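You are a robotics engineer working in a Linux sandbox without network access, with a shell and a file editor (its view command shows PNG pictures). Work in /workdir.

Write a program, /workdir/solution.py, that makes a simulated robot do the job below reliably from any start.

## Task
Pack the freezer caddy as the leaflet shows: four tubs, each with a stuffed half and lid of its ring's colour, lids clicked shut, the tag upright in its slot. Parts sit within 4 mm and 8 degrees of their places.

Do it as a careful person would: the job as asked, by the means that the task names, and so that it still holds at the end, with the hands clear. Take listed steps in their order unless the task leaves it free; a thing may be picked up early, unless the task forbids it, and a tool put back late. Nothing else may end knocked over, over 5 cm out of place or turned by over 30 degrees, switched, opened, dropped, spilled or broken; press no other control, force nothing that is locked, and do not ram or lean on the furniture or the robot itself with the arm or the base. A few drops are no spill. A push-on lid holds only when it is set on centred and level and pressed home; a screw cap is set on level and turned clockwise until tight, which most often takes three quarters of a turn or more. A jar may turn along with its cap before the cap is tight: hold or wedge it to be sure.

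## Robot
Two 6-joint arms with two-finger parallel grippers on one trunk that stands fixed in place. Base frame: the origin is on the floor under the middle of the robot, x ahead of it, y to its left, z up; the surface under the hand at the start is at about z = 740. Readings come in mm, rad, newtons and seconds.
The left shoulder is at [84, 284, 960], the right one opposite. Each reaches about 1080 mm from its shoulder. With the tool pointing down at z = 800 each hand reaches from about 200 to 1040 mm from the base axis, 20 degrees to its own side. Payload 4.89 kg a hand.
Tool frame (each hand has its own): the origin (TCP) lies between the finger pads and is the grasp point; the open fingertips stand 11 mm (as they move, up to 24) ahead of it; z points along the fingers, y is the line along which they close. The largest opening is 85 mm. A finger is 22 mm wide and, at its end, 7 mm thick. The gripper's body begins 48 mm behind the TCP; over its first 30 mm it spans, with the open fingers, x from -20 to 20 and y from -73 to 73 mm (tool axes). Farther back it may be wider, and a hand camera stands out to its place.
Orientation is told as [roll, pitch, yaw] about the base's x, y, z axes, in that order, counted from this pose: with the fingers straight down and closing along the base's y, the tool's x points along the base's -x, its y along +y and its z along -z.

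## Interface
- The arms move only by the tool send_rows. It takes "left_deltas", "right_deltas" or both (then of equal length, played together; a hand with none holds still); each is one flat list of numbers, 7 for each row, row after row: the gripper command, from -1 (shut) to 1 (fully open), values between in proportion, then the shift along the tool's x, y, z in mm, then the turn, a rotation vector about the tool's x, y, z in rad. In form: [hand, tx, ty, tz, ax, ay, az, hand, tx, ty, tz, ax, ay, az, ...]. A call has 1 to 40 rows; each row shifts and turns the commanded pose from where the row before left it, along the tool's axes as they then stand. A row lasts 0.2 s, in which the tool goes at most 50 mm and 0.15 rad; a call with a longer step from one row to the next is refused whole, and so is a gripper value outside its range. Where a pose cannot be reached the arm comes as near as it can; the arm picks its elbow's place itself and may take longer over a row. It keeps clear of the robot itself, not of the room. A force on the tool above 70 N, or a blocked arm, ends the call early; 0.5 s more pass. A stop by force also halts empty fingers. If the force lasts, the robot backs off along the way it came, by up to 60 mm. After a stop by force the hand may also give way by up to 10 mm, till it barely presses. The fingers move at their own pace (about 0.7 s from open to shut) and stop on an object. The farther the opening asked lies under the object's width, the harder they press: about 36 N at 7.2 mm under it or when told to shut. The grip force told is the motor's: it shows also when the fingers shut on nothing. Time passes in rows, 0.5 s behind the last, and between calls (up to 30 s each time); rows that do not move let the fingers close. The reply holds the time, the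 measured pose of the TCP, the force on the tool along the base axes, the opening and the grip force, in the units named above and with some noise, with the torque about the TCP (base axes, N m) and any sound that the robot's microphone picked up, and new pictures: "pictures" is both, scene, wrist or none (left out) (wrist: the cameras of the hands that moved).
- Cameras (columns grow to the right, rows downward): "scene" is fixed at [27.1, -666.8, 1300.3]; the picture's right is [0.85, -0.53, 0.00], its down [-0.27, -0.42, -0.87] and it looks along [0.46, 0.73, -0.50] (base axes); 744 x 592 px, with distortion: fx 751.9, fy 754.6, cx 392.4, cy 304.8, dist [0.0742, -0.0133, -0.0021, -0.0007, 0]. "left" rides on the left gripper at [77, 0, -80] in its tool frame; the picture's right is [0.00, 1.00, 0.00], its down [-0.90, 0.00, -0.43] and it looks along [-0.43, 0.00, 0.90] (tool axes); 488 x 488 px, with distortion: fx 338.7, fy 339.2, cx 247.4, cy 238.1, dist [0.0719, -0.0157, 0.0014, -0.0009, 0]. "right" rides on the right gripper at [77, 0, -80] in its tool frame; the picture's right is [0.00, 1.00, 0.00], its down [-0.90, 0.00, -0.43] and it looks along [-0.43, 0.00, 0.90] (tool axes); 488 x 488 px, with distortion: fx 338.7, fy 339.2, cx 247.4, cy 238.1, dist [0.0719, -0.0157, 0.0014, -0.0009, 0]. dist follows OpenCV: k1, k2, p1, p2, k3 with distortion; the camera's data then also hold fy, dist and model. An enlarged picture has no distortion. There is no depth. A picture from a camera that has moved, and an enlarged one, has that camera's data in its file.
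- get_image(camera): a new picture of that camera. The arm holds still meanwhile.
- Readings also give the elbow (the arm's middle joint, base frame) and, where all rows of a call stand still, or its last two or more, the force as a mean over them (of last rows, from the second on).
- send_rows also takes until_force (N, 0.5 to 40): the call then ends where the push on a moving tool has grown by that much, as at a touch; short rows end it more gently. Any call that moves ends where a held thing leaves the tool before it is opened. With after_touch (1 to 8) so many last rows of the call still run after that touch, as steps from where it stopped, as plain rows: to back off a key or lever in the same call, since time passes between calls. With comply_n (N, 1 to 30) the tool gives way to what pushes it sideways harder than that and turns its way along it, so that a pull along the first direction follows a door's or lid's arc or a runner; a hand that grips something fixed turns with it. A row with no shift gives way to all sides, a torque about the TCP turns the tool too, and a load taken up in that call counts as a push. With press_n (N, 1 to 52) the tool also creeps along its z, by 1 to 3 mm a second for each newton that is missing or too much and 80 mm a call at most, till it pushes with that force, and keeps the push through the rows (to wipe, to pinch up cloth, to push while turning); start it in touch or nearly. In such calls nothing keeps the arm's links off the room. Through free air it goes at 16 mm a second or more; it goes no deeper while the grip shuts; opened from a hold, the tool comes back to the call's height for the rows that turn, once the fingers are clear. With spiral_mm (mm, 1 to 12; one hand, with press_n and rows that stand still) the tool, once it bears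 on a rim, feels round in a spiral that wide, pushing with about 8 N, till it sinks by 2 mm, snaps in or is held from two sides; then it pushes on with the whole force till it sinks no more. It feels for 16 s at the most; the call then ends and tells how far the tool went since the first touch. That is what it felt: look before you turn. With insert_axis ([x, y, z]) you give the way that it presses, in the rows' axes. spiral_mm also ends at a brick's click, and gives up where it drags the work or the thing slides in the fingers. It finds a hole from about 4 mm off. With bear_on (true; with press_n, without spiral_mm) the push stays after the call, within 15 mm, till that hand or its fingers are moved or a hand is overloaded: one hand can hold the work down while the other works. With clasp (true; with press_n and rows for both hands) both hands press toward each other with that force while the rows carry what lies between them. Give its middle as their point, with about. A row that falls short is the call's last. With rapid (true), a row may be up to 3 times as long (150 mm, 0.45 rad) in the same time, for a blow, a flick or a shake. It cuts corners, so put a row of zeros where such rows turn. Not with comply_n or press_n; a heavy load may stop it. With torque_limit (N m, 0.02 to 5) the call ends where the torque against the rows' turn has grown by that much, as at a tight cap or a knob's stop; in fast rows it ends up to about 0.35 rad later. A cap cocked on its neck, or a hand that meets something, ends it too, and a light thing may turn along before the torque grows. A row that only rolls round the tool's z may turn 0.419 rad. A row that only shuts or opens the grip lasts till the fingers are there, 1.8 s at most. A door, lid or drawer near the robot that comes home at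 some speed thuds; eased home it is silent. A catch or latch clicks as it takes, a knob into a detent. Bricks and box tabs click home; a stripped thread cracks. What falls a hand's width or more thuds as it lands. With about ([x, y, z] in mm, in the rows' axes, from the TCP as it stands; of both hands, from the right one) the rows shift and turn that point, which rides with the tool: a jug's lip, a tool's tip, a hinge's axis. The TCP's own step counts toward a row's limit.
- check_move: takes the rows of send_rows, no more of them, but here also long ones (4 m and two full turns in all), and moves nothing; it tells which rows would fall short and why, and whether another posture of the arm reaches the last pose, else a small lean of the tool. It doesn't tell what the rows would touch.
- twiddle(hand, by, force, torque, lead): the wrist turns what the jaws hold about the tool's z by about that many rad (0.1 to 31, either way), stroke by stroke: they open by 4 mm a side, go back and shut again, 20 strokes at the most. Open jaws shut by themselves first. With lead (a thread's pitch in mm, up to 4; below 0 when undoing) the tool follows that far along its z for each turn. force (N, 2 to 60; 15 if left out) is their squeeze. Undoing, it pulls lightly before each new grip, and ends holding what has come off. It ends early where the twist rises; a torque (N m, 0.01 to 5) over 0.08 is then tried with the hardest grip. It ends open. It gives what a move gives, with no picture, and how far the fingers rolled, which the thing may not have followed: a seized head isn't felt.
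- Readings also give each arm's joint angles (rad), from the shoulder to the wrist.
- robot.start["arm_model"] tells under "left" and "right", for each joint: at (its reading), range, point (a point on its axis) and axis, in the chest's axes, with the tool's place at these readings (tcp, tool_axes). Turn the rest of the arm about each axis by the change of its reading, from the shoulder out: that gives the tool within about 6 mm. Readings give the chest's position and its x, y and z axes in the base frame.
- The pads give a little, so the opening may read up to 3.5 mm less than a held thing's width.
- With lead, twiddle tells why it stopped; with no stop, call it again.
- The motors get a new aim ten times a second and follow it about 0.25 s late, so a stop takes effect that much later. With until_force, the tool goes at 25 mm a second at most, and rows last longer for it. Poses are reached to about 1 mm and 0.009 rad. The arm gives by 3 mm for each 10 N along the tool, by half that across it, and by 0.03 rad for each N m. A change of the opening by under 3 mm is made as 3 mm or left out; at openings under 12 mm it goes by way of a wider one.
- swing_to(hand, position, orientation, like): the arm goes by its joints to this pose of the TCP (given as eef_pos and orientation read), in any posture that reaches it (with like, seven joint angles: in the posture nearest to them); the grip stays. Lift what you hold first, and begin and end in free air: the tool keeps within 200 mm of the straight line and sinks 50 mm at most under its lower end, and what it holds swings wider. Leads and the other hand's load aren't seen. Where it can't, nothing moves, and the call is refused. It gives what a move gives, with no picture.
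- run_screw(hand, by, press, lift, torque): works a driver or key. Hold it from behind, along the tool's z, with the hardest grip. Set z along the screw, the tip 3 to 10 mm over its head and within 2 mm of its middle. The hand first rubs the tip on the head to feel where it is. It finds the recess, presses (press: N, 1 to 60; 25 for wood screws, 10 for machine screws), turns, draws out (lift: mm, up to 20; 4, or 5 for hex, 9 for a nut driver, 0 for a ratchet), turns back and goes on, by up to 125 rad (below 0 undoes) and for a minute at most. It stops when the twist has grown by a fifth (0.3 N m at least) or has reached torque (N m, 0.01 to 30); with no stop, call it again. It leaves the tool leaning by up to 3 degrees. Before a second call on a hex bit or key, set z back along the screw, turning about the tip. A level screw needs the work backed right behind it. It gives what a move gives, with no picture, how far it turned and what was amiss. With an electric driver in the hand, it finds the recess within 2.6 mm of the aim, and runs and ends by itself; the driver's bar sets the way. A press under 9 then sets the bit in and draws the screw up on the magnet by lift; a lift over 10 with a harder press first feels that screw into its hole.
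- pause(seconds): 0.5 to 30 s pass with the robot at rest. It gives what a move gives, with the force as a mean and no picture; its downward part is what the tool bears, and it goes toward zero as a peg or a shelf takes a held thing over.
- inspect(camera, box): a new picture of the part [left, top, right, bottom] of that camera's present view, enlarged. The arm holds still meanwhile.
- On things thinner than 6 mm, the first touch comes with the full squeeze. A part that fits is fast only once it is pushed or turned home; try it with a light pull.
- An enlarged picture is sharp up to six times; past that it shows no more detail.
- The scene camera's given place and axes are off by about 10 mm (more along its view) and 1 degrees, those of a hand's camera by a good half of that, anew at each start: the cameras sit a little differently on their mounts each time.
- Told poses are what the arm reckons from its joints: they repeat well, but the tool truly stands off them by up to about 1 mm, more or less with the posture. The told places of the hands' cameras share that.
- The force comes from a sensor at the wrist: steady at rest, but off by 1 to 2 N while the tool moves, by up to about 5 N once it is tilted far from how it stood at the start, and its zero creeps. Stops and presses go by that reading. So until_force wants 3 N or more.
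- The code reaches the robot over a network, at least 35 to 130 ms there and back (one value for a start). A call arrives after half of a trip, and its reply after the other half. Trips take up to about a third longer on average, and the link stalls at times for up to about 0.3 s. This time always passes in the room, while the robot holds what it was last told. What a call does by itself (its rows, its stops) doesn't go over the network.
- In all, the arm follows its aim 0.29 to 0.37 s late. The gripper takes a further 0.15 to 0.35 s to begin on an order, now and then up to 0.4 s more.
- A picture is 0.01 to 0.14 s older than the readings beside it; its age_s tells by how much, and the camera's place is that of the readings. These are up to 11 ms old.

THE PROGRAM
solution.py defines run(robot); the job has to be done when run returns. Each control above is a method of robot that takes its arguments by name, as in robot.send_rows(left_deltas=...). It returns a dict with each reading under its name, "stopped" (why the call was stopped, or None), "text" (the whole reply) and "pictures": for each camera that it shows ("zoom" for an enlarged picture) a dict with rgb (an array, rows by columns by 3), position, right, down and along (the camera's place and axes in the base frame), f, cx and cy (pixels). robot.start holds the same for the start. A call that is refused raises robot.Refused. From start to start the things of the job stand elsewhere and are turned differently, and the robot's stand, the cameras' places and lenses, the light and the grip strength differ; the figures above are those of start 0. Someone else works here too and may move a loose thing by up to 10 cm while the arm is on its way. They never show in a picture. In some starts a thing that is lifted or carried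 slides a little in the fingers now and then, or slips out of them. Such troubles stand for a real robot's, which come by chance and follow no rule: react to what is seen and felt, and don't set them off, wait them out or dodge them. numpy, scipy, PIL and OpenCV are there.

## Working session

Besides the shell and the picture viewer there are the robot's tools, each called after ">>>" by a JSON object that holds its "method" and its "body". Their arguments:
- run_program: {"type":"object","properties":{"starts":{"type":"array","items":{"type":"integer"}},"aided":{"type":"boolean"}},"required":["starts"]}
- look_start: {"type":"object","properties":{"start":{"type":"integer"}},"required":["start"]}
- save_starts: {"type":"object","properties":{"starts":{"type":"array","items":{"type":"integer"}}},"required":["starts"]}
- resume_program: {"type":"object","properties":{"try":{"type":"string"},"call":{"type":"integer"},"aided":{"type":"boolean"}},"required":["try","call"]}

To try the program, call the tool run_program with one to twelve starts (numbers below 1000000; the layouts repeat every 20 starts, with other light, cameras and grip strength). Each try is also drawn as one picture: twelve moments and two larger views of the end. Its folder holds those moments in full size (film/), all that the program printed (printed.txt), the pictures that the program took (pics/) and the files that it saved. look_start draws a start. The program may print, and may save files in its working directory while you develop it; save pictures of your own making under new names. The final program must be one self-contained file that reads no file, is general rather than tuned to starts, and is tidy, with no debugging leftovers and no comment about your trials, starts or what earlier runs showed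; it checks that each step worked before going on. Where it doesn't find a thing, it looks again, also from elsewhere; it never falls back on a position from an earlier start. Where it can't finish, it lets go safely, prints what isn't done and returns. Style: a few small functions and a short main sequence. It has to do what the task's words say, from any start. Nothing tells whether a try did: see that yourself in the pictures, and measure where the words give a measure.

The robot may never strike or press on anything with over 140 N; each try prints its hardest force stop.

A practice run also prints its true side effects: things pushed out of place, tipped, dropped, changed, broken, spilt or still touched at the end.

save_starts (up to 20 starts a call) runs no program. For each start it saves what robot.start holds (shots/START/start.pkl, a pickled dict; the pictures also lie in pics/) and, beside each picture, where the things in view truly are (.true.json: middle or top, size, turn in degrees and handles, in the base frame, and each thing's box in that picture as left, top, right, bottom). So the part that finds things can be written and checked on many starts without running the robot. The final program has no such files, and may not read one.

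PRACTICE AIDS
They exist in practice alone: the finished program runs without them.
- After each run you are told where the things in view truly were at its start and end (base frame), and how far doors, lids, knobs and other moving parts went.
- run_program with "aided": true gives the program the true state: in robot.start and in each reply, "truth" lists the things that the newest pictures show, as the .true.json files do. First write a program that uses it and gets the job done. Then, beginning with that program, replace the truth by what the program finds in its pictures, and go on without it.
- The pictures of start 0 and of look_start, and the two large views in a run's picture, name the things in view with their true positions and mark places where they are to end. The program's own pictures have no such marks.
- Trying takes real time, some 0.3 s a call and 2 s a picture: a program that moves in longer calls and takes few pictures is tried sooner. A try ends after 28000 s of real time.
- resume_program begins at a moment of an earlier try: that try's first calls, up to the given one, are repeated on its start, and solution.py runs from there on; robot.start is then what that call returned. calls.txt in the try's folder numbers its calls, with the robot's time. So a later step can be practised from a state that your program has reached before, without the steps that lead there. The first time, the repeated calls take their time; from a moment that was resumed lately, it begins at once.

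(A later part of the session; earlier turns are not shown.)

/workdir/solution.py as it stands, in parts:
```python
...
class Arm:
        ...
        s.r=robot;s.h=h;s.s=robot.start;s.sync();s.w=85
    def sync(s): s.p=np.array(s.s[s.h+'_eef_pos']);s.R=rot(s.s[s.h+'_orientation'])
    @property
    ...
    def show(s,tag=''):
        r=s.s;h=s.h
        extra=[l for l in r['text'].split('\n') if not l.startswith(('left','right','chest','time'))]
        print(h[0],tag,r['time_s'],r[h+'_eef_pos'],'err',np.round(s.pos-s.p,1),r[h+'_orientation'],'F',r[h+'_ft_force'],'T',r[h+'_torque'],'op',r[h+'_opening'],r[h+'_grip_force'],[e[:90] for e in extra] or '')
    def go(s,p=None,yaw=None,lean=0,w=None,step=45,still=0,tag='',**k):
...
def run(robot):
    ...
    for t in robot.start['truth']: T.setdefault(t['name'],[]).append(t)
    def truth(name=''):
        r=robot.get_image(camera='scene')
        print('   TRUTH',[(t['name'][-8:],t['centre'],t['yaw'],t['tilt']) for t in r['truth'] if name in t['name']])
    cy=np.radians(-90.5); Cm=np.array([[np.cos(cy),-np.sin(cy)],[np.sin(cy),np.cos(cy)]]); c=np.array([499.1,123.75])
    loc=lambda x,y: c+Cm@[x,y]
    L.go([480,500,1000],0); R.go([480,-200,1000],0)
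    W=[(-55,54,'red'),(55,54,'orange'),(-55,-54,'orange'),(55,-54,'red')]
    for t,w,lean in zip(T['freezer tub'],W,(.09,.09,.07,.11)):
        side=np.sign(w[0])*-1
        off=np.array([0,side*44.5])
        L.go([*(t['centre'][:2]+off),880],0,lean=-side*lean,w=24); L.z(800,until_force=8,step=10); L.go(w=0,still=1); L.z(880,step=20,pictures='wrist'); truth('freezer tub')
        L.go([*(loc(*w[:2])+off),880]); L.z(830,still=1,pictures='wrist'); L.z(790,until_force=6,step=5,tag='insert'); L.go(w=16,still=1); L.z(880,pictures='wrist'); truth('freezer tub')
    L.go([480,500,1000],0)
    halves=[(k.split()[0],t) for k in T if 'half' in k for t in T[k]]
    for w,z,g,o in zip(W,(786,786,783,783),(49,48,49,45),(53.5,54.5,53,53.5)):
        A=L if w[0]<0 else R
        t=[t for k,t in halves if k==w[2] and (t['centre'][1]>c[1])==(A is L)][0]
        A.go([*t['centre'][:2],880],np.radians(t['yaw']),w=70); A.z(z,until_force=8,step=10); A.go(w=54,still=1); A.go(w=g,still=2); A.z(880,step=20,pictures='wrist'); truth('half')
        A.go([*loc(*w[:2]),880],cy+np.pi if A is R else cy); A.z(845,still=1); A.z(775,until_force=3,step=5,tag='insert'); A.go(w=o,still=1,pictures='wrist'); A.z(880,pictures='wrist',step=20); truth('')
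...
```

```bash
cd /workdir; cut -c1-330 runs/008_start2/printed.txt | sed 's/freezer //g; s/\.0,/,/g' | awk 'NR<=100'
```

```text
l  1.3 [479.7, 500.4, 999.7] err [-0.3  0.4 -0.3] [-0.002, -0.001, 0.0] F [0.2, 0, 0.4] T [0, 0.03, 0.02] op 85.2 0.0 
r  3.0 [479.4, -200.2, 999.5] err [-0.6 -0.2 -0.5] [0.002, -0.002, 0.0] F [0.3, 0.3, 0.5] T [-0.04, 0.03, -0.01] op 85.2 0.1 
l  5.2 [555.9, 577.8, 880.1] err [-0.1  0.3  0.1] [-0.089, 0, -0.002] F [0.4, -0.3, 0.7] T [0.04, 0.04, 0.0] op 24.5 0.0 
l  9.1 [555.7, 578, 799.3] err [-0.3  0.5 -0.7] [-0.089, 0, -0.002] F [0.3, -0.9, 0.3] T [0.12, 0.05, 0.02] op 24.5 0.1 
l  10.8 [555.6, 577.9, 799.8] err [-0.4  0.4 -0.2] [-0.089, 0, -0.002] F [0.3, -0.4, 0.7] T [0.03, 0.06, 0.0] op 4.3 34.7 
l  12.3 [555.8, 578.1, 879.5] err [-0.2  0.6 -0.5] [-0.089, 0, -0.002] F [0.9, -0.5, -0.2] T [0.08, 0.13, -0.02] op 4.3 34.1 
   TRUTH [('ezer tub', [555, 534, 850.0], -84, 0), ('ezer tub', [572, 410, 770.0], -83, 0), ('ezer tub', [437, 517, 770.0], -83, 0), ('ezer tub', [453, 394, 770.0], -83, 0)]
l  14.7 [553.3, 222.4, 879.3] err [-0.3 -0.4 -0.7] [-0.087, 0, -0.002] F [-0.1, 0.3, -0.1] T [-0.04, 0.01, 0.0] op 4.3 34.1 
l  16.0 [553.2, 222.7, 829.8] err [-0.4 -0.1 -0.2] [-0.087, 0, -0.002] F [0.2, -0.1, 0.4] T [0.03, 0.04, 0.01] op 4.3 34.1 
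l insert 18.2 [553.6, 222.7, 800.4] err [ 0.  -0.1 10.4] [-0.091, 0, -0.004] F [0.3, -1, 0.9] T [0.09, 0.03, 0.02] op 4.3 34.4 ['stopped in row 8 (left hand): the force on the tool changed by as much as was asked; the c']
l  19.7 [553.5, 222.7, 800.4] err [-0.1 -0.1  0. ] [-0.089, 0, -0.002] F [0.1, -1.1, 0.7] T [0.16, 0.02, 0.01] op 16.1 0.0 
l  20.8 [553.4, 222.9, 880.3] err [-0.2  0.1  0.3] [-0.089, -0.002, -0.002] F [-0.1, 0.1, -0.6] T [-0.01, -0.01, 0.0] op 16.1 0.1 
   TRUTH [('ezer tub', [553, 179, 771.0], -84, 0), ('ezer tub', [572, 410, 770.0], -83, 0), ('ezer tub', [437, 517, 770.0], -83, 0), ('ezer tub', [453, 394, 770.0], -83, 0)]
l  22.4 [571.5, 365.3, 880.5] err [-0.5 -0.2  0.5] [0.086, 0.002, -0.002] F [0.9, -0.1, 0.1] T [0.01, 0.1, 0.0] op 24.0 0.0 
l  26.3 [572, 365, 799.9] err [ 0.  -0.5 -0.1] [0.089, 0.002, -0.004] F [0.7, -0.6, 0.9] T [0.06, 0.09, 0.03] op 24.0 0.1 
l  28.0 [572.1, 365, 800.0] err [ 0.1 -0.5  0. ] [0.091, 0.002, -0.004] F [1, -0.3, 1.5] T [0.12, 0.05, 0.01] op 4.3 34.1 
l  29.5 [572, 365, 879.9] err [ 0.  -0.5 -0.1] [0.089, 0.002, -0.003] F [0.8, 0.6, -0.9] T [-0.1, 0.1, 0.0] op 4.3 34.0 
   TRUTH [('ezer tub', [553, 179, 771.0], -84, 0), ('ezer tub', [573, 409, 850.0], -84, 0), ('ezer tub', [437, 517, 770.0], -83, 0), ('ezer tub', [453, 394, 770.0], -83, 0)]
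l  31.9 [552.7, 23.4, 879.8] err [ 0.1 -0.4 -0.2] [0.089, 0.002, -0.003] F [0.3, 0, 0.2] T [-0.04, 0.05, 0.0] op 4.3 34.6 
l  33.2 [552.7, 23.8, 829.5] err [ 0.1  0.  -0.5] [0.089, 0.002, -0.003] F [0.7, -0.3, 0.2] T [0.02, 0.1, 0.02] op 4.3 34.2 
l insert 35.4 [552.7, 24, 800.9] err [ 0.1  0.2 10.9] [0.091, 0, -0.002] F [0.1, 0, 1.5] T [0.05, 0, 0.03] op 4.3 34.5 ['stopped in row 8 (left hand): the force on the tool changed by as much as was asked; the c']
l  37.0 [552.7, 24, 800.9] err [0.1 0.2 0. ] [0.091, 0, -0.002] F [0.4, 0, -0.2] T [-0.02, 0.06, 0.02] op 16.1 0.0 
l  38.1 [552.5, 24.2, 879.9] err [-0.1  0.4 -0.1] [0.091, 0, -0.002] F [0.3, -0.8, -0.1] T [0.1, 0.04, 0.0] op 16.1 0.1 
   TRUTH [('ezer tub', [553, 179, 771.0], -84, 0), ('ezer tub', [554, 68, 771.0], -84, 0), ('ezer tub', [437, 517, 770.0], -83, 0), ('ezer tub', [453, 394, 770.0], -83, 0)]
l  41.5 [436.8, 561.8, 879.4] err [-0.2  0.3 -0.6] [-0.071, 0, -0.002] F [1, -0.5, 0.6] T [0.09, 0.15, -0.01] op 24.0 0.1 
l  45.4 [437, 562.1, 799.8] err [ 0.   0.6 -0.2] [-0.068, 0.001, -0.002] F [0, 0.1, 0.2] T [-0.02, 0.01, 0.02] op 24.0 0.0 
l  47.1 [436.7, 561.9, 800.3] err [-0.3  0.4  0.3] [-0.075, 0.001, -0.003] F [-0.6, 0.1, 3.7] T [-0.23, 0.03, -0.04] op 4.3 34.6 
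l  48.6 [436.7, 561.7, 879.5] err [-0.3  0.2 -0.5] [-0.068, 0.001, -0.002] F [0, -0.3, -0.5] T [0.03, 0.01, -0.01] op 4.1 33.9 
   TRUTH [('ezer tub', [553, 179, 771.0], -84, 0), ('ezer tub', [554, 68, 771.0], -84, 0), ('ezer tub', [436, 519, 849.0], -83, 2), ('ezer tub', [453, 394, 770.0], -83, 0)]
l  51.0 [445.4, 223.9, 879.2] err [-0.2  0.2 -0.8] [-0.068, 0.001, -0.002] F [0.9, 0.1, -0.3] T [-0.01, 0.14, -0.01] op 4.1 34.0 
l  52.3 [445.5, 224.3, 829.3] err [-0.1  0.6 -0.7] [-0.068, 0.001, -0.002] F [0.3, 0, 0.0] T [-0.01, 0.06, 0.03] op 4.1 33.9 
l insert 54.4 [445.6, 224.1, 802.4] err [ 0.   0.4 12.4] [-0.07, 0.002, -0.002] F [1.2, -0.1, 1.3] T [-0.04, 0.12, 0.01] op 4.1 34.2 ['stopped in row 8 (left hand): the force on the tool changed by as much as was asked; the c']
l  55.9 [445.5, 224.1, 802.5] err [-0.1  0.4  0.1] [-0.07, 0.002, -0.002] F [1, 0, 0.9] T [0, 0.15, 0.0] op 16.1 0.1 
l  57.0 [446.1, 224.3, 880.2] err [0.5 0.6 0.2] [-0.07, 0, 0.0] F [0.7, -0.4, -0.2] T [0.07, 0.11, 0.0] op 16.1 0.0 
   TRUTH [('ezer tub', [553, 179, 771.0], -84, 0), ('ezer tub', [554, 68, 771.0], -84, 0), ('ezer tub', [445, 181, 771.0], -83, 0), ('ezer tub', [453, 394, 770.0], -83, 0)]
l  58.4 [453.2, 350, 880.4] err [0.2 0.5 0.4] [0.106, -0.002, -0.002] F [1, -0.3, -0.3] T [0.04, 0.12, 0.02] op 24.0 0.1 
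l  62.3 [453.1, 350.1, 800.6] err [0.1 0.6 0.6] [0.11, -0.001, -0.001] F [0.2, -0.6, 1.1] T [0.05, 0.02, 0.01] op 24.0 0.1 
l  64.0 [453.1, 350.1, 800.6] err [0.1 0.6 0.6] [0.108, -0.001, -0.001] F [-0.1, -0.6, 1.1] T [0.03, -0.01, 0.01] op 4.3 34.9 
l  65.5 [453.2, 350, 880.5] err [0.2 0.5 0.5] [0.108, 0, -0.001] F [0.9, -0.8, -0.8] T [0.09, 0.12, 0.01] op 4.3 33.8 
   TRUTH [('ezer tub', [553, 179, 771.0], -84, 0), ('ezer tub', [554, 68, 771.0], -84, 0), ('ezer tub', [445, 181, 771.0], -83, 0), ('ezer tub', [454, 394, 851.0], -85, 1)]
l  67.9 [444.7, 24.6, 880.8] err [ 0.1 -0.1  0.8] [0.11, -0.001, -0.001] F [0.6, -0.1, -0.1] T [-0.02, 0.09, 0.02] op 4.3 34.7 
l  69.2 [445, 24.6, 830.7] err [ 0.4 -0.1  0.7] [0.108, -0.001, -0.001] F [0.2, 0.1, 0.0] T [-0.05, 0.02, 0.02] op 4.3 33.5 
l insert 71.4 [445.1, 24.2, 801.5] err [ 0.5 -0.5 11.5] [0.11, -0.001, -0.001] F [0.4, 0.4, 2.2] T [-0.12, 0, 0.03] op 4.3 34.3 ['stopped in row 8 (left hand): the force on the tool changed by as much as was asked; the c']
l  73.0 [445.1, 24.2, 801.5] err [ 0.5 -0.5  0. ] [0.108, -0.001, -0.001] F [0.2, 0.7, 1.1] T [-0.12, 0.01, 0.02] op 16.1 0.1 
l  74.1 [444.7, 25.2, 880.1] err [0.1 0.5 0.1] [0.108, -0.003, -0.001] F [0.1, -0.4, -0.7] T [0.06, 0.02, 0.01] op 16.1 0.0 
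   TRUTH [('ezer tub', [553, 179, 771.0], -84, 0), ('ezer tub', [554, 68, 771.0], -84, 0), ('ezer tub', [445, 181, 771.0], -83, 0), ('ezer tub', [446, 69, 771.0], -84, 0)]
l  77.1 [480.2, 500.2, 999.1] err [ 0.2  0.2 -0.9] [-0.004, 0.002, -0.005] F [0.1, -0.1, 0.4] T [0.03, 0, 0.0] op 16.1 0.1 
l  78.8 [332.8, 520.1, 879.1] err [ 0.8  0.1 -0.9] [0.002, -0.002, 0.257] F [0.4, 0, 0.7] T [-0.01, 0.06, 0.01] op 69.6 0.0 
l  83.3 [332.6, 520.3, 785.5] err [ 0.6  0.3 -0.5] [0.004, 0, 0.257] F [0.3, -0.2, 0.6] T [0.01, 0.04, 0.02] op 69.6 0.1 
l  84.8 [332.5, 520.2, 785.6] err [ 0.5  0.2 -0.4] [0.004, 0, 0.265] F [0.3, -0.4, 0.3] T [0.03, 0.03, 0.03] op 53.5 0.0 
l  86.5 [332.5, 520.2, 785.9] err [ 0.5  0.2 -0.1] [0.004, 0, 0.265] F [0.4, -0.5, 1.1] T [0.07, 0.06, 0.02] op 50.9 4.6 
l  88.2 [332.1, 519.9, 879.5] err [ 0.1 -0.1 -0.5] [0.004, 0, 0.265] F [1, 0.2, -1.0] T [-0.03, 0.14, 0.0] op 50.9 4.4 
   TRUTH [('fed half', [331, 520, 857.0], 15, 0), ('fed half', [380, -114, 763.0], -5, 0), ('fed half', [352, 365, 763.0], -2, 0), ('fed half', [382, -263, 763.0], 6, 0)]
l  91.8 [554.2, 177.8, 879.5] err [ 0.6 -0.5 -0.5] [-0.005, 0.004, -1.579] F [0.1, -0.2, -0.8] T [-0.01, 0.01, 0.01] op 50.9 4.5 
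l  92.9 [553.9, 178.7, 844.5] err [ 0.3  0.4 -0.5] [-0.003, 0.002, -1.579] F [0.9, 0.1, 0.2] T [-0.04, 0.13, 0.03] op 50.9 4.4 
l insert 96.1 [553.9, 178.5, 790.0] err [ 0.3  0.2 15. ] [-0.003, 0.002, -1.579] F [0.3, -0.2, -0.3] T [0.01, 0.03, 0.02] op 50.4 4.1 ['stopped in row 13 (left hand): the force on the tool changed by as much as was asked; the ']
l  97.9 [553.8, 178.5, 790.2] err [0.2 0.2 0.2] [-0.003, 0.002, -1.579] F [0.2, -0.4, 0.0] T [0.04, 0.02, 0.03] op 54.0 0.1 
l  99.6 [553.5, 178.2, 880.4] err [-0.1 -0.1  0.4] [-0.003, 0.002, -1.579] F [0.8, -0.4, -0.2] T [0.05, 0.12, -0.01] op 54.0 0.0 
   TRUTH [('er caddy', [486, 124, 753.0], -91, 0), ('ezer tub', [554, 179, 771.0], -84, 0), ('fed half', [555, 179, 768.0], -90, 0), ('ezer tub', [554, 68, 771.0], -84, 0), ('fed half', [380, -114, 763.0], -5, 0), ('ezer tub', [445, 181, 771.0], -83, 0), ('fed half', [352, 365, 763.0], -2.
l  102.8 [480.6, 500.7, 1000.7] err [0.6 0.7 0.7] [0.002, -0.001, -0.003] F [0.4, -0.9, 0.1] T [0.12, 0.06, 0.01] op 54.0 0.0 
r  104.3 [379.8, -114.3, 879.7] err [-0.2 -0.3 -0.3] [0, -0.002, -0.084] F [0, -0.1, 0.3] T [0, 0, 0.01] op 70.1 0.0 
r  108.8 [380.2, -114.1, 786.1] err [ 0.2 -0.1  0.1] [0.002, -0.002, -0.084] F [0.2, 0, 0.2] T [-0.02, 0.03, 0.02] op 70.1 0.1 
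r  110.3 [380.2, -114.1, 786.1] err [ 0.2 -0.1  0.1] [0.002, -0.002, -0.084] F [0, 0.3, 0.3] T [-0.06, 0, 0.02] op 54.0 0.0 
r  112.0 [380.2, -114.1, 786.4] err [ 0.2 -0.1  0.4] [0.002, -0.002, -0.084] F [0.5, 0, 1.7] T [-0.02, 0.07, 0.02] op 50.4 6.2 
r  113.8 [379.5, -114.2, 879.8] err [-0.5 -0.2 -0.2] [0.002, -0.002, -0.084] F [0.2, 0.3, -1.4] T [-0.07, 0.03, 0.0] op 50.4 5.6 
   TRUTH [('fed half', [555, 179, 768.0], -90, 0), ('fed half', [380, -114, 857.0], -5, 0), ('fed half', [352, 365, 763.0], -2, 0), ('fed half', [382, -263, 763.0], 6, 0)]
r  116.9 [552.3, 68.6, 879.2] err [-0.3  0.3 -0.8] [0.003, 0.005, 1.564] F [-0.3, -0.2, -0.6] T [0.02, -0.07, 0.0] op 50.4 5.5 
r  118.0 [552.1, 68.4, 845.0] err [-0.5  0.1  0. ] [0.001, 0.004, 1.562] F [-0.6, 0.3, -0.4] T [-0.06, -0.08, 0.02] op 50.4 5.9 
r insert 121.2 [552.9, 68.6, 790.8] err [ 0.3  0.3 15.8] [0, 0.003, 1.562] F [0, -0.2, -0.3] T [0.01, -0.01, 0.02] op 49.9 8.2 ['stopped in row 13 (right hand): the force on the tool changed by as much as was asked; the']
r  122.7 [552.9, 68.6, 790.9] err [0.3 0.3 0.1] [0, 0.003, 1.562] F [0.3, 0, 0.4] T [-0.01, 0.02, 0.0] op 54.0 0.1 
r  124.4 [552.2, 68.3, 880.1] err [-0.4  0.   0.1] [0, 0.003, 1.562] F [-0.3, 0.2, -0.4] T [-0.03, -0.03, -0.01] op 54.5 0.0 
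   TRUTH [('er caddy', [486, 124, 753.0], -91, 0), ('ezer tub', [554, 179, 771.0], -84, 0), ('fed half', [555, 179, 768.0], -90, 0), ('ezer tub', [553, 68, 771.0], -84, 0), ('fed half', [553, 68, 768.0], 89, 0), ('ezer tub', [445, 181, 771.0], -83, 0), ('fed half', [352, 365, 763.0], -2,
r  127.7 [480.1, -200.2, 1000.7] err [ 0.1 -0.2  0.7] [0.004, 0.003, 0.004] F [0, -0.3, 0.2] T [0.02, 0.01, -0.01] op 54.5 0.0 
l  129.4 [352, 366.8, 880.3] err [0.  1.8 0.3] [0.009, -0.001, -0.04] F [1.3, -0.2, 1.2] T [0.02, 0.2, 0.02] op 70.1 0.0 
l  134.0 [352.3, 366.9, 783.1] err [0.3 1.9 0.1] [0.005, -0.002, -0.04] F [1, 0.3, 0.5] T [-0.05, 0.15, 0.03] op 70.1 0.1 
l  135.5 [352.3, 366.9, 783.1] err [0.3 1.9 0.1] [0.005, -0.002, -0.04] F [1, 0.2, 0.6] T [-0.02, 0.15, 0.03] op 54.0 0.0 
l  137.0 [352.3, 366.9, 783.4] err [0.3 1.9 0.4] [0.004, -0.002, -0.04] F [0.4, -0.2, 1.5] T [-0.01, 0.07, 0.03] op 50.9 4.6 
l  138.8 [351.3, 366.6, 880.0] err [-0.7  1.6  0. ] [0.005, -0.004, -0.04] F [0.7, -0.3, -0.2] T [0.03, 0.1, 0.01] op 50.9 4.2 
   TRUTH [('fed half', [555, 179, 768.0], -90, 0), ('fed half', [553, 68, 768.0], 89, 0), ('fed half', [351, 367, 860.0], -2, 0), ('fed half', [382, -263, 763.0], 6, 0)]
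l  141.9 [444.5, 180.2, 878.6] err [-1.1  1.  -1.4] [0, 0.009, -1.587] F [0.4, -0.1, -0.3] T [-0.01, 0.07, 0.02] op 50.9 3.9 
l  143.1 [444.7, 180.6, 844.0] err [-0.9  1.4 -1. ] [0.002, 0.007, -1.585] F [0.3, 0.1, -0.3] T [-0.02, 0.04, 0.02] op 50.9 4.2 
l insert 146.3 [444.9, 180.5, 787.5] err [-0.7  1.3 12.5] [0.002, 0.007, -1.585] F [0.6, -0.3, -0.7] T [0.03, 0.09, 0.02] op 50.4 3.9 ['stopped in row 14 (left hand): the force on the tool changed by as much as was asked; the ']
l  148.1 [444.8, 180.6, 787.6] err [-0.8  1.4  0.1] [0.002, 0.007, -1.585] F [0.3, -0.2, 0.0] T [0.02, 0.07, 0.02] op 52.8 0.0 
l  149.8 [444.4, 180.3, 880.4] err [-1.2  1.1  0.4] [0.002, 0.007, -1.585] F [-0.1, 0, -0.1] T [-0.01, -0.01, 0.0] op 52.8 0.0 
   TRUTH [('er caddy', [486, 124, 753.0], -91, 0), ('ezer tub', [554, 179, 771.0], -84, 0), ('fed half', [555, 179, 768.0], -90, 0), ('ezer tub', [553, 68, 771.0], -84, 0), ('fed half', [553, 68, 768.0], 89, 0), ('ezer tub', [445, 181, 771.0], -83, 0), ('fed half', [445, 181, 768.0], -90.0
l  153.2 [480.3, 500.3, 1001.8] err [0.3 0.3 1.8] [0, -0.002, -0.007] F [0.6, -0.2, 0.1] T [0.04, 0.07, 0.01] op 52.8 0.0 
r  154.8 [381.9, -263.4, 880.6] err [-0.1 -0.4  0.6] [0, 0.004, 0.108] F [0.5, 0.5, -0.4] T [-0.07, 0.07, 0.01] op 70.3 0.1 
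r  159.4 [381.7, -263.8, 784.1] err [-0.3 -0.8  1.1] [0, 0.004, 0.108] F [0, -0.4, 0.3] T [0.05, -0.01, 0.02] op 70.3 0.2 
r  161.1 [381.6, -263.8, 784.1] err [-0.4 -0.8  1.1] [0, 0.004, 0.108] F [0.1, 0, 0.2] T [-0.02, 0, 0.02] op 54.5 0.2 
r  163.5 [381.5, -263.6, 784.8] err [-0.5 -0.6  1.8] [-0.002, 0.004, 0.108] F [-0.3, -0.1, 2.8] T [0, 0.03, 0.02] op 49.2 15.6 
r  165.2 [381.4, -263.4, 881.1] err [-0.6 -0.4  1.1] [0, 0.004, 0.108] F [-0.2, 0.1, -1.1] T [-0.02, -0.03, 0.0] op 49.2 16.5 
   TRUTH [('fed half', [555, 179, 768.0], -90, 0), ('fed half', [553, 68, 768.0], 89, 0), ('fed half', [445, 181, 768.0], -90, 0), ('fed half', [382, -263, 860.0], 6, 0)]
r  168.3 [442.7, 68.7, 880.6] err [-1.9 -0.5  0.6] [0.003, 0, 1.567] F [0, -0.1, -0.4] T [0.01, 0, 0.01] op 49.2 15.7 
r  169.4 [442.6, 69, 845.6] err [-2.  -0.2  0.6] [0.003, 0, 1.567] F [-0.3, 0.2, -0.5] T [-0.04, -0.04, 0.01] op 49.2 16.0 
r insert 172.7 [443.1, 69.4, 789.9] err [-1.5  0.2 14.9] [0.003, 0, 1.567] F [-0.8, 0, 0.6] T [0.03, -0.12, 0.02] op 49.2 15.9 ['stopped in row 14 (right hand): the force on the tool changed by as much as was asked; the']
r  175.1 [442.5, 69.1, 789.5] err [-2.1 -0.1 -0.4] [0.003, -0.002, 1.567] F [0.6, -0.5, -0.7] T [0.03, -0.06, 0.0] op 54.0 0.0 
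r  176.8 [442.4, 68.9, 879.6] err [-2.2 -0.3 -0.4] [0.002, -0.002, 1.567] F [-0.3, -0.1, -1.5] T [0.01, -0.04, 0.0] op 54.0 0.0 
   TRUTH [('er caddy', [486, 124, 753.0], -91, 0), ('ezer tub', [554, 179, 771.0], -84, 0), ('fed half', [555, 179, 768.0], -90, 0), ('ezer tub', [553, 68, 771.0], -84, 0), ('fed half', [553, 68, 768.0], 89, 0), ('ezer tub', [445, 181, 771.0], -83, 0), ('fed half', [445, 181, 768.0], -90.0
r  180.0 [479.6, -200, 999.4] err [-0.4  0.  -0.6] [0.007, 0.002, 0.005] F [-0.4, 0.3, -1.1] T [-0.05, -0.06, -0.01] op 54.0 0.1 
r  182.4 [602.5, -122.7, 859.2] err [-1.5  0.3 -0.8] [0.002, 0.004, 0.003] F [-0.5, 0, 0.1] T [-0.01, -0.08, 0.01] op 50.9 0.0 ['heard: thud']
```

```bash
cd /workdir; cut -c1-400 runs/008_start2/printed.txt | sed 's/freezer //g; s/\.0,/,/g' | awk 'NR>100 && NR<=150'; grep -n heard runs/008_start2/printed.txt | cut -c1-200; grep -n "" runs/008_start2/calls.txt | sed -n '95,104p'
```

```text
r  186.3 [602.9, -122.5, 780.1] err [-1.1  0.5 -0.9] [0.002, 0.006, 0.003] F [-0.1, 0.1, 0.3] T [-0.01, -0.02, 0.02] op 50.9 0.1 
r  188.2 [602.9, -122.5, 780.2] err [-1.1  0.5 -0.8] [0.002, 0.004, 0.005] F [-0.3, 0.4, 0.6] T [-0.06, -0.06, 0.02] op 24.0 37.1 
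r  189.9 [602.9, -122.3, 879.0] err [-1.1  0.7 -1. ] [0.002, 0.006, 0.003] F [-0.2, -0.1, -0.7] T [0, -0.02, -0.01] op 24.0 37.8 
   TRUTH [(' tub lid', [604, -122, 858.0], -89, 0), (' tub lid', [484, -125, 759.0], -89, 0), (' tub lid', [486, -249, 759.0], -89, 0), (' tub lid', [606, -247, 759.0], -89, 0)]
r  192.1 [550.7, 178.4, 879.3] err [-2.9  0.1 -0.7] [0.002, 0.004, 0.003] F [-0.3, -0.2, 0.0] T [0.03, -0.06, 0.02] op 24.0 37.4 
r  193.2 [551, 178, 844.0] err [-2.6 -0.3 -1. ] [0.002, 0.004, 0.003] F [0.1, -0.5, -0.1] T [0.06, 0.02, 0.03] op 24.0 37.5 
r touch 194.9 [551.3, 177.8, 827.3] err [-2.3 -0.5 17.3] [0.002, 0.004, 0.003] F [0.2, 0.4, 1.6] T [-0.01, 0, 0.02] op 24.0 37.5 ['stopped in row 6 (right hand): the force on the tool changed by as much as was asked; the ']
r push 196.3 [551.4, 177.9, 827.2] err [-2.2 -0.4  1.9] [0.002, 0.006, 0.003] F [-0.4, -0.4, 4.7] T [-0.02, 0.02, 0.02] op 24.0 37.9 
r push 197.6 [551.6, 178.1, 827.1] err [-2.  -0.2  3.8] [0.002, 0.004, 0.003] F [-0.7, -0.5, 8.1] T [-0.08, 0.06, 0.02] op 24.0 37.7 
r push 198.9 [551.9, 178.7, 827.0] err [-1.7  0.4  5.7] [0.002, 0.004, 0.003] F [-0.9, -0.8, 12.6] T [-0.13, 0.08, 0.01] op 24.0 37.5 
r push 200.2 [551.8, 178.9, 826.9] err [-1.8  0.6  7.6] [0.002, 0.002, 0.003] F [-0.1, -0.8, 15.8] T [-0.1, 0.09, 0.02] op 24.0 37.5 
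r push 201.5 [551.8, 179.3, 826.8] err [-1.8  1.   9.5] [0.004, 0, 0.003] F [-0.8, -1.2, 19.6] T [-0.09, 0.03, 0.03] op 24.0 37.8 
r push 202.8 [552.2, 179.4, 825.8] err [-1.4  1.1 10.5] [0.004, 0, 0.003] F [-1.6, -2, 21.1] T [-0.14, -0.01, 0.02] op 24.0 37.5 ['heard: snap']
r push 204.2 [552.3, 179.6, 825.8] err [-1.3  1.3 12.5] [0.005, -0.003, 0.004] F [-0.5, -1.4, 25.4] T [-0.17, 0.02, 0.02] op 24.0 37.8 
r push 205.5 [552.4, 179.6, 825.7] err [-1.2  1.3 14.4] [0.007, -0.003, 0.004] F [-1.1, -0.1, 26.8] T [-0.13, 0.04, 0.03] op 24.0 38.0 
r push 206.8 [552.9, 179.5, 824.7] err [-0.7  1.2 15.4] [0.007, -0.007, 0.004] F [-2.2, -1, 29.5] T [-0.1, -0.06, 0.01] op 24.0 37.8 
r push 208.1 [553.2, 179.7, 824.6] err [-0.4  1.4 17.3] [0.007, -0.007, 0.004] F [-2.5, -0.8, 32.1] T [-0.2, -0.04, 0.02] op 24.0 37.9 
r push 209.4 [553.3, 179.8, 824.4] err [-0.3  1.5 19.1] [0.009, -0.009, 0.004] F [-1, -0.3, 35.8] T [-0.22, -0.01, 0.02] op 24.0 38.0 
r push 210.7 [553.4, 179.9, 824.3] err [-0.2  1.6 21. ] [0.009, -0.009, 0.005] F [-1.8, -1.7, 40.0] T [-0.19, 0.01, 0.02] op 24.0 37.6 
r  213.1 [553.6, 180.1, 824.7] err [ 0.   1.8 21.4] [0.009, -0.009, 0.005] F [-0.3, 0.5, 0.3] T [-0.08, -0.05, 0.02] op 45.6 0.0 
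r  214.2 [551.8, 178.2, 879.6] err [-1.8 -0.1 -0.4] [0.004, 0.003, 0.005] F [-0.4, 0.4, -0.4] T [-0.07, -0.05, 0.01] op 45.6 0.1 
   TRUTH [('ezer tub', [555, 180, 771.0], -84, 0), ('ezer tub', [553, 68, 771.0], -84, 0), ('ezer tub', [445, 181, 771.0], -83, 0), ('ezer tub', [512, -177, 780.0], -169, 0), (' tub lid', [555, 180, 805.0], -89, 0), (' tub lid', [484, -125, 759.0], -89, 0), (' tub lid', [486, -249, 759.0], -89, 0), ('tub tray', [457, 457, 746.0], -83, 0)]
r  216.5 [482.9, -125, 859.5] err [-1.1  0.  -0.5] [0.004, 0.003, 0.005] F [0.1, 0.5, -0.4] T [-0.07, 0.03, 0.0] op 50.4 0.0 
r  218.9 [483.3, -124.7, 826.2] err [-0.7  0.3 45.2] [0, 0.005, 0.005] F [-0.5, -0.1, 0.3] T [0.02, -0.04, 0.01] op 50.4 0.1 ['stopped in row 5 (right hand): the force on the tool changed by as much as was asked; the ']
r  220.8 [482.7, -125, 826.8] err [-1.3  0.   0.6] [0, 0.004, 0.004] F [-0.3, -0.1, 2.3] T [0.01, -0.05, 0.0] op 0.0 28.0 
r  221.8 [483, -124.9, 866.9] err [ -1.    0.1 -13.1] [0, 0.004, 0.004] F [-0.1, 0.3, -0.6] T [-0.05, 0.01, -0.01] op 0.0 31.0 ['stopped in row 3 (right hand): the held thing left the tool; the commanded pose is now the']
   TRUTH [(' tub lid', [555, 180, 805.0], -89, 0), (' tub lid', [484, -125, 759.0], -89, 0), (' tub lid', [486, -249, 759.0], -89, 0), (' tub lid', [606, -247, 759.0], -89, 0)]
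r  223.8 [552.5, 68.6, 879.9] err [-0.1  0.3 -0.1] [-0.001, 0.004, 0.004] F [0, -0.4, 0.0] T [0.05, -0.03, 0.02] op 0.0 30.9 
r  224.9 [552.6, 68.3, 845.1] err [-0.   0.   0.1] [-0.002, -0.002, 0.004] F [-0.3, -0.2, 0.4] T [0.01, -0.04, 0.01] op 0.0 30.8 
r touch 227.3 [552.2, 68.6, 811.7] err [-0.4  0.3  1.7] [-0.002, -0.002, 0.004] F [-0.1, -0.2, 0.8] T [0.04, 0.02, 0.03] op 0.0 28.0 ['stopped in row 7 (right hand): the force on the tool changed by as much as was asked; the ']
r push 228.6 [552.2, 68.7, 811.2] err [-0.4  0.4  1.5] [0, -0.002, 0.004] F [-0.8, -0.1, 3.5] T [-0.03, -0.01, 0.02] op 0.0 28.0 
r push 230.0 [552.4, 68.6, 810.7] err [-0.2  0.3  3. ] [0, -0.002, 0.004] F [-1.2, -0.4, 6.1] T [-0.03, -0.01, 0.02] op 0.0 28.2 
r push 231.3 [552.6, 69, 810.2] err [-0.   0.7  4.5] [0, -0.002, 0.004] F [-1.4, -0.9, 10.4] T [-0.04, 0.06, 0.02] op 0.0 28.1 
r push 232.6 [553, 69, 809.9] err [0.4 0.7 6.2] [0.001, -0.002, 0.003] F [-2.7, 0, 12.7] T [0.05, 0.02, 0.02] op 0.0 28.2 
r push 233.9 [553.2, 69, 809.5] err [0.6 0.7 7.8] [0.001, -0.004, 0.003] F [-1.1, -1, 16.8] T [-0.01, 0.01, 0.02] op 0.0 27.7 
r push 235.2 [553.4, 69, 809.3] err [0.8 0.7 9.6] [0.003, -0.004, 0.003] F [-1.8, 0, 20.9] T [0, 0.13, 0.03] op 0.0 27.9 
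r push 236.5 [553.7, 69.3, 809.1] err [ 1.1  1.  11.4] [0.001, -0.004, 0.003] F [-1.6, -2, 23.6] T [-0.01, 0.11, 0.03] op 0.0 27.8 
r push 237.8 [554, 69.5, 808.8] err [ 1.4  1.2 13.1] [0.003, -0.004, 0.003] F [-2.8, -0.6, 27.4] T [-0.03, 0.16, 0.03] op 0.0 28.4 
r push 239.2 [554.2, 69.5, 807.8] err [ 1.6  1.2 14.1] [0.005, -0.005, 0.003] F [-1.8, 0, 29.8] T [-0.05, 0.14, 0.02] op 0.0 27.8 
r push 240.5 [554.3, 69.7, 807.0] err [ 1.7  1.4 15.3] [0.004, -0.007, 0.004] F [-1.7, -2.1, 31.9] T [-0.08, 0.15, 0.02] op 0.0 27.3 
r push 241.8 [554.2, 69.7, 806.1] err [ 1.6  1.4 16.4] [0.005, -0.005, 0.004] F [-3.3, -1.2, 34.2] T [-0.08, 0.17, 0.03] op 0.0 27.8 
r push 243.1 [554.3, 69.9, 805.1] err [ 1.7  1.6 17.4] [0.005, -0.005, 0.005] F [-3.9, -1.4, 36.3] T [-0.1, 0.2, 0.04] op 0.0 28.0 
r  246.2 [554.7, 69.8, 807.7] err [ 2.1  1.5 20. ] [0.003, -0.001, 0.005] F [-0.3, 0.5, 0.5] T [-0.07, -0.05, 0.01] op 44.9 0.0 
r  247.5 [552.9, 68.1, 880.1] err [ 0.3 -0.2  0.1] [0.003, -0.003, 0.005] F [-0.6, -0.3, -0.6] T [0.02, -0.09, 0.02] op 44.9 0.0 
   TRUTH [('ezer tub', [555, 180, 771.0], -84, 0), ('ezer tub', [555, 69, 771.0], -84, 0), ('ezer tub', [445, 181, 771.0], -83, 0), ('ezer tub', [513, -174, 780.0], 179, 0), (' tub lid', [555, 180, 805.0], -89, 0), (' tub lid', [484, -125, 759.0], -89, 0), (' tub lid', [486, -249, 759.0], -89, 0), (' tub lid', [606, -247, 759.0], -89, 0), ('tub tray'
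r  249.9 [486, -249.8, 860.2] err [ 0.  -0.8  0.2] [0.003, -0.001, -0.003] F [-0.5, 0.2, -0.2] T [-0.05, -0.06, 0.01] op 49.9 0.2 
r  252.5 [485.9, -249.3, 821.0] err [-0.1 -0.3 40. ] [0, 0, -0.004] F [-0.3, 0, 0.4] T [-0.01, -0.04, 0.0] op 49.9 0.1 ['stopped in row 5 (right hand): the force on the tool changed by as much as was asked; the ']
r  254.4 [485.9, -249, 821.1] err [-0.1  0.   0.1] [0.003, 0, -0.002] F [-0.3, -0.2, -0.3] T [0.02, -0.05, 0.02] op 0.0 30.7 
r  255.7 [485.8, -249.3, 880.2] err [-0.2 -0.3  0.2] [0.003, -0.002, -0.002] F [-0.4, 0, -0.4] T [0, -0.04, 0.01] op 0.0 30.3 
   TRUTH [(' tub lid', [555, 180, 805.0], -89, 0), (' tub lid', [484, -125, 759.0], -89, 0), (' tub lid', [486, -249, 759.0], -89, 0), (' tub lid', [606, -247, 759.0], -89, 0)]
100:r  182.4 [602.5, -122.7, 859.2] err [-1.5  0.3 -0.8] [0.002, 0.004, 0.003] F [-0.5, 0.0, 0.1] T [-0.01, -0.08, 0.01] op 50.9 0.0 ['heard: thud']
113:r push 202.8 [552.2, 179.4, 825.8] err [-1.4  1.1 10.5] [0.004, 0.0, 0.003] F [-1.6, -2.0, 21.1] T [-0.14, -0.01, 0.02] op 24.0 37.5 ['heard: snap']
95:95 172.7 s send_rows
96:96 175.1 s send_rows
97:97 176.8 s send_rows
98:98 176.9 s get_image
99:99 180.0 s send_rows
100:100 182.4 s send_rows
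101:101 186.3 s send_rows
102:102 188.2 s send_rows
103:103 189.9 s send_rows
104:104 190.0 s get_image
```

```bash
cd /workdir; cat > gather.py <<'EOF'
import numpy as np, pickle, cv2
from scipy.spatial.transform import Rotation as Rot
R0=np.diag([-1.,1,-1])
def rot(rpy): return Rot.from_euler('xyz',rpy).as_matrix()@R0
def wrap(a,p=2*np.pi): return (a+p/2)%p-p/2
G={'truth':[],'data':[],'held':None}
def note(r):
    if r.get('truth') is not None:
        old=G['truth']; G['truth']=r['truth']
        for t in r['truth']:
            same=[o for o in G.setdefault('seen',[]) if o['name']==t['name']]
            if not any(np.linalg.norm(np.subtract(o['centre'],t['centre']))<2.5 for o in same):
                G['seen'].append(t)
                if G.get('on') and t['centre'][2]<775: print('      NEW',t['name'],t['centre'],t['yaw'],t['tilt'])
def near(name,p):
    c=[t for t in G['truth'] if t['name'].endswith(name)]
    return min(c,key=lambda t:np.linalg.norm(np.subtract(t['centre'][:2],p[:2]))) if c else None
class Arm:
    def __init__(s,robot,h):
        s.r=robot;s.h=h;s.s=robot.start;s.sync();s.w=85;s.held=None
    def sync(s): s.p=s.pos;s.R=rot(s.s[s.h+'_orientation'])
    @property
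    def pos(s): return np.array(s.s[s.h+'_eef_pos'])
    @property
    def op(s): return s.s[s.h+'_opening']
    def show(s,tag=''):
        r=s.s;h=s.h; note(r)
        extra=[l[:75] for l in r['text'].split('\n') if not l.startswith(('left','right','chest','time'))]
        inh=''
        if s.held:
            t=near(s.held,s.pos)
            if t: inh=f"IN {np.round((t['centre']-s.pos)@rot(r[h+'_orientation']),1)} y{round(wrap(t['yaw']-np.degrees(r[h+'_orientation'][2]),180))} t{t['tilt']}"
        print(h[0],tag,r['time_s'],r[h+'_eef_pos'],'e',np.round(s.pos-s.p,1),'F',r[h+'_ft_force'],'op',r[h+'_opening'],r[h+'_grip_force'],inh,extra or '')
    def go(s,p=None,yaw=None,lean=0,w=None,step=45,still=0,tag='',fine=False,**k):
        p=s.p if p is None else np.array(p,float); R=s.R if yaw is None else rot([lean,0,yaw])
        if w is not None: s.w=w
        g=float(np.clip(s.w/42.5-1,-1,1))
        for it in range(3):
            rv=Rot.from_matrix(s.R.T@R).as_rotvec()
            n=int(max(1,np.ceil(np.linalg.norm(p-s.p)/step),np.ceil(np.linalg.norm(rv)/0.14)))
            out=[];Q=s.R
            for i in range(n):
                out+=[g]+list(Q.T@(p-s.p)/n)+list(rv/n); Q=Q@Rot.from_rotvec(rv/n).as_matrix()
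            out+=[g,0,0,0,0,0,0]*(still or fine)
            s.s=s.r.send_rows(**{s.h+'_deltas':[float(x) for x in out]},**k)
            s.p=p;s.R=R; s.show(tag)
            if s.s['stopped'] or fine: s.sync()
            if not fine or np.linalg.norm(s.pos[:2]-p[:2])<.6 and not s.s['stopped']: break
        return s.s
    def z(s,z,**k): return s.go([s.p[0],s.p[1],z],**k)
    def look(s,tag):
        r=s.r.get_image(camera=s.h); note(r)
        G['data'].append(dict(tag=tag,hand=s.h,pic=r['pictures'][s.h],truth=r['truth'],pos=s.pos,rpy=s.s[s.h+'_orientation'],op=s.op))
def run(robot):
    try: main(robot)
    finally: pickle.dump(G['data'],open('data.pkl','wb'))
def main(robot):
    L,R=Arm(robot,'left'),Arm(robot,'right'); note(robot.start)
    L.z(1120);R.z(1120); L.go([450,450,1120],0); R.go([450,0,1120],0,still=1); R.look('survey')
    def caddy():
        t=near('caddy',[0,0])
        if t:
            y=np.radians(t['yaw']); M=np.array([[np.cos(y),-np.sin(y)],[np.sin(y),np.cos(y)]]); G['cad']=(t['centre'][:2]+M@[0,13],M,y)
        return G['cad']
    def loc(x,y): c,M,_=caddy(); return c+M@[x,y]
    def home(A,look=None):
        c=caddy()[0]; A.z(max(A.p[2],900)); A.go([c[0]-80,c[1]+(330 if A is L else -330),1120],0,still=1)
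        if look: A.look(look)
    for A in (R,L):
        c=caddy()[0]
        A.go([c[0]-20,c[1],1120],0)
        for dx,dy,z,yaw in ((-20,0,1000,0),(0,-25,950,1.5),(-20,0,900,0),(0,25,950,-1.5)):
            A.go([c[0]+dx,c[1]+dy,z],yaw,still=1); A.look('calib')
        home(A,'tray')
    G['on']=True
    def source(A,name):
        c=caddy()[0]
        home(A,'tray')
        ts=[t for t in G['truth'] if t['name'].endswith(name) and np.linalg.norm(t['centre'][:2]-c)>130 and (t['centre'][1]>c[1])==(A is L)]
        return ts[0] if ts else None
    def pick(A,name,side,hz,gz,wo,wc):
        for k in range(3):
            t=source(A,name)
            if t is None: return False
            for j in range(3):
                yaw=wrap(np.radians(t['yaw']),np.pi) if name[-3:] in('tag','alf') else 0
                A.go([t['centre'][0],t['centre'][1]+side*44.5,hz],yaw,lean=-side*.095,w=wo,fine=True); A.look('look '+name)
                u=near(name,t['centre']); ok=np.linalg.norm(np.subtract(u['centre'],t['centre']))<1.5; t=u
                if ok: break
            if t['tilt']>10: print('TILTED',t); return False
            A.z(gz,until_force=6,step=10); A.look('before '+name); A.held=name
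            A.go(w=wc,still=2,tag='close'); A.z(hz,step=20,tag='lift'); A.look('lifted '+name)
            t=near(name,A.pos)
            if t and t['centre'][2]>790: return True
            print('LOST'); A.held=None
        return False
    def carry(A,name,xy,yaw,side,hz):
        off=np.array([-np.sin(yaw),np.cos(yaw)])*side*44.5; fw=np.array([np.cos(yaw),np.sin(yaw)])
        A.z(880); A.go([*(loc(*xy)+off+55*fw),905],yaw,lean=-side*.095,still=1,tag='carry'); A.look('target '+name)
        A.go([*(loc(*xy)+off),880],tag='over')
        t=near(name,A.pos); tgt=loc(*xy)
        if t is None or t['centre'][2]<790: print('LOST in carry',t); A.held=None; return False
        if name[-3:] in('alf','lid'): tgt=np.array(near('freezer tub',tgt)['centre'][:2])
        d=A.pos[:2]-t['centre'][:2]
        A.go([*(tgt+d),hz],fine=True,tag='hover'); A.look('hover '+name)
        return True
    def leave(A,name,w):
        A.go(w=w,still=1,tag='open'); A.held=None; A.z(A.p[2]+25,step=8); A.z(890,still=1); A.look('after '+name)
        t=near(name,A.pos); print('   PLACED',t['name'],t['centre'],t['yaw'],t['tilt'])
    cy=caddy()[2]
    for k in range(2):
        if pick(R,'tag',0,865,801,25,0) and carry(R,'tag',(0,-125),wrap(cy-np.pi/2,np.pi)+np.pi/2,0,835):
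            R.z(790,until_force=6,step=5,tag='insert'); R.z(R.p[2]-8,still=2,tag='push'); R.z(R.p[2]+8); leave(R,'tag',20); break
    home(R)
    W=[(-55,54,'red'),(55,54,'orange'),(-55,-54,'orange'),(55,-54,'red')]
    for w in W:
        side=np.sign(loc(*w[:2])[1]-caddy()[0][1])
        for k in range(2):
            if pick(L,'freezer tub',side,865,800,24,0) and carry(L,'freezer tub',w[:2],wrap(cy-np.pi/2,np.pi),side,835):
                L.z(790,until_force=6,step=5,tag='insert'); leave(L,'freezer tub',16); break
    home(L)
    for w in W:
        A=L if w[0]<0 else R; name=w[2]+' stuffed half'
        for k in range(2):
            if pick(A,name,0,850,786,68,49) and carry(A,name,w[:2],(wrap(cy-np.pi/2,np.pi)+np.pi/2)*1-(np.pi if A is L else 0),0,850):
                A.z(780,until_force=3,step=5,tag='insert'); leave(A,name,53); break
        home(A)
    for w in W:
        name=w[2]+' tub lid'
        for k in range(2):
            if pick(R,name,0,850,780,50,0) and carry(R,name,w[:2],0,0,850):
                R.z(815,until_force=4,step=5,tag='touch')
                for j in range(5):
                    R.z(R.p[2]-4,still=2,tag='push')
                    if 'snap' in R.s['text']: break
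                R.z(R.pos[2]); leave(R,name,45); break
    home(R); R.go([*caddy()[0],1000],0,still=1); R.look('end'); home(R)
EOF
cp gather.py solution.py
```

```text
(no output)
```

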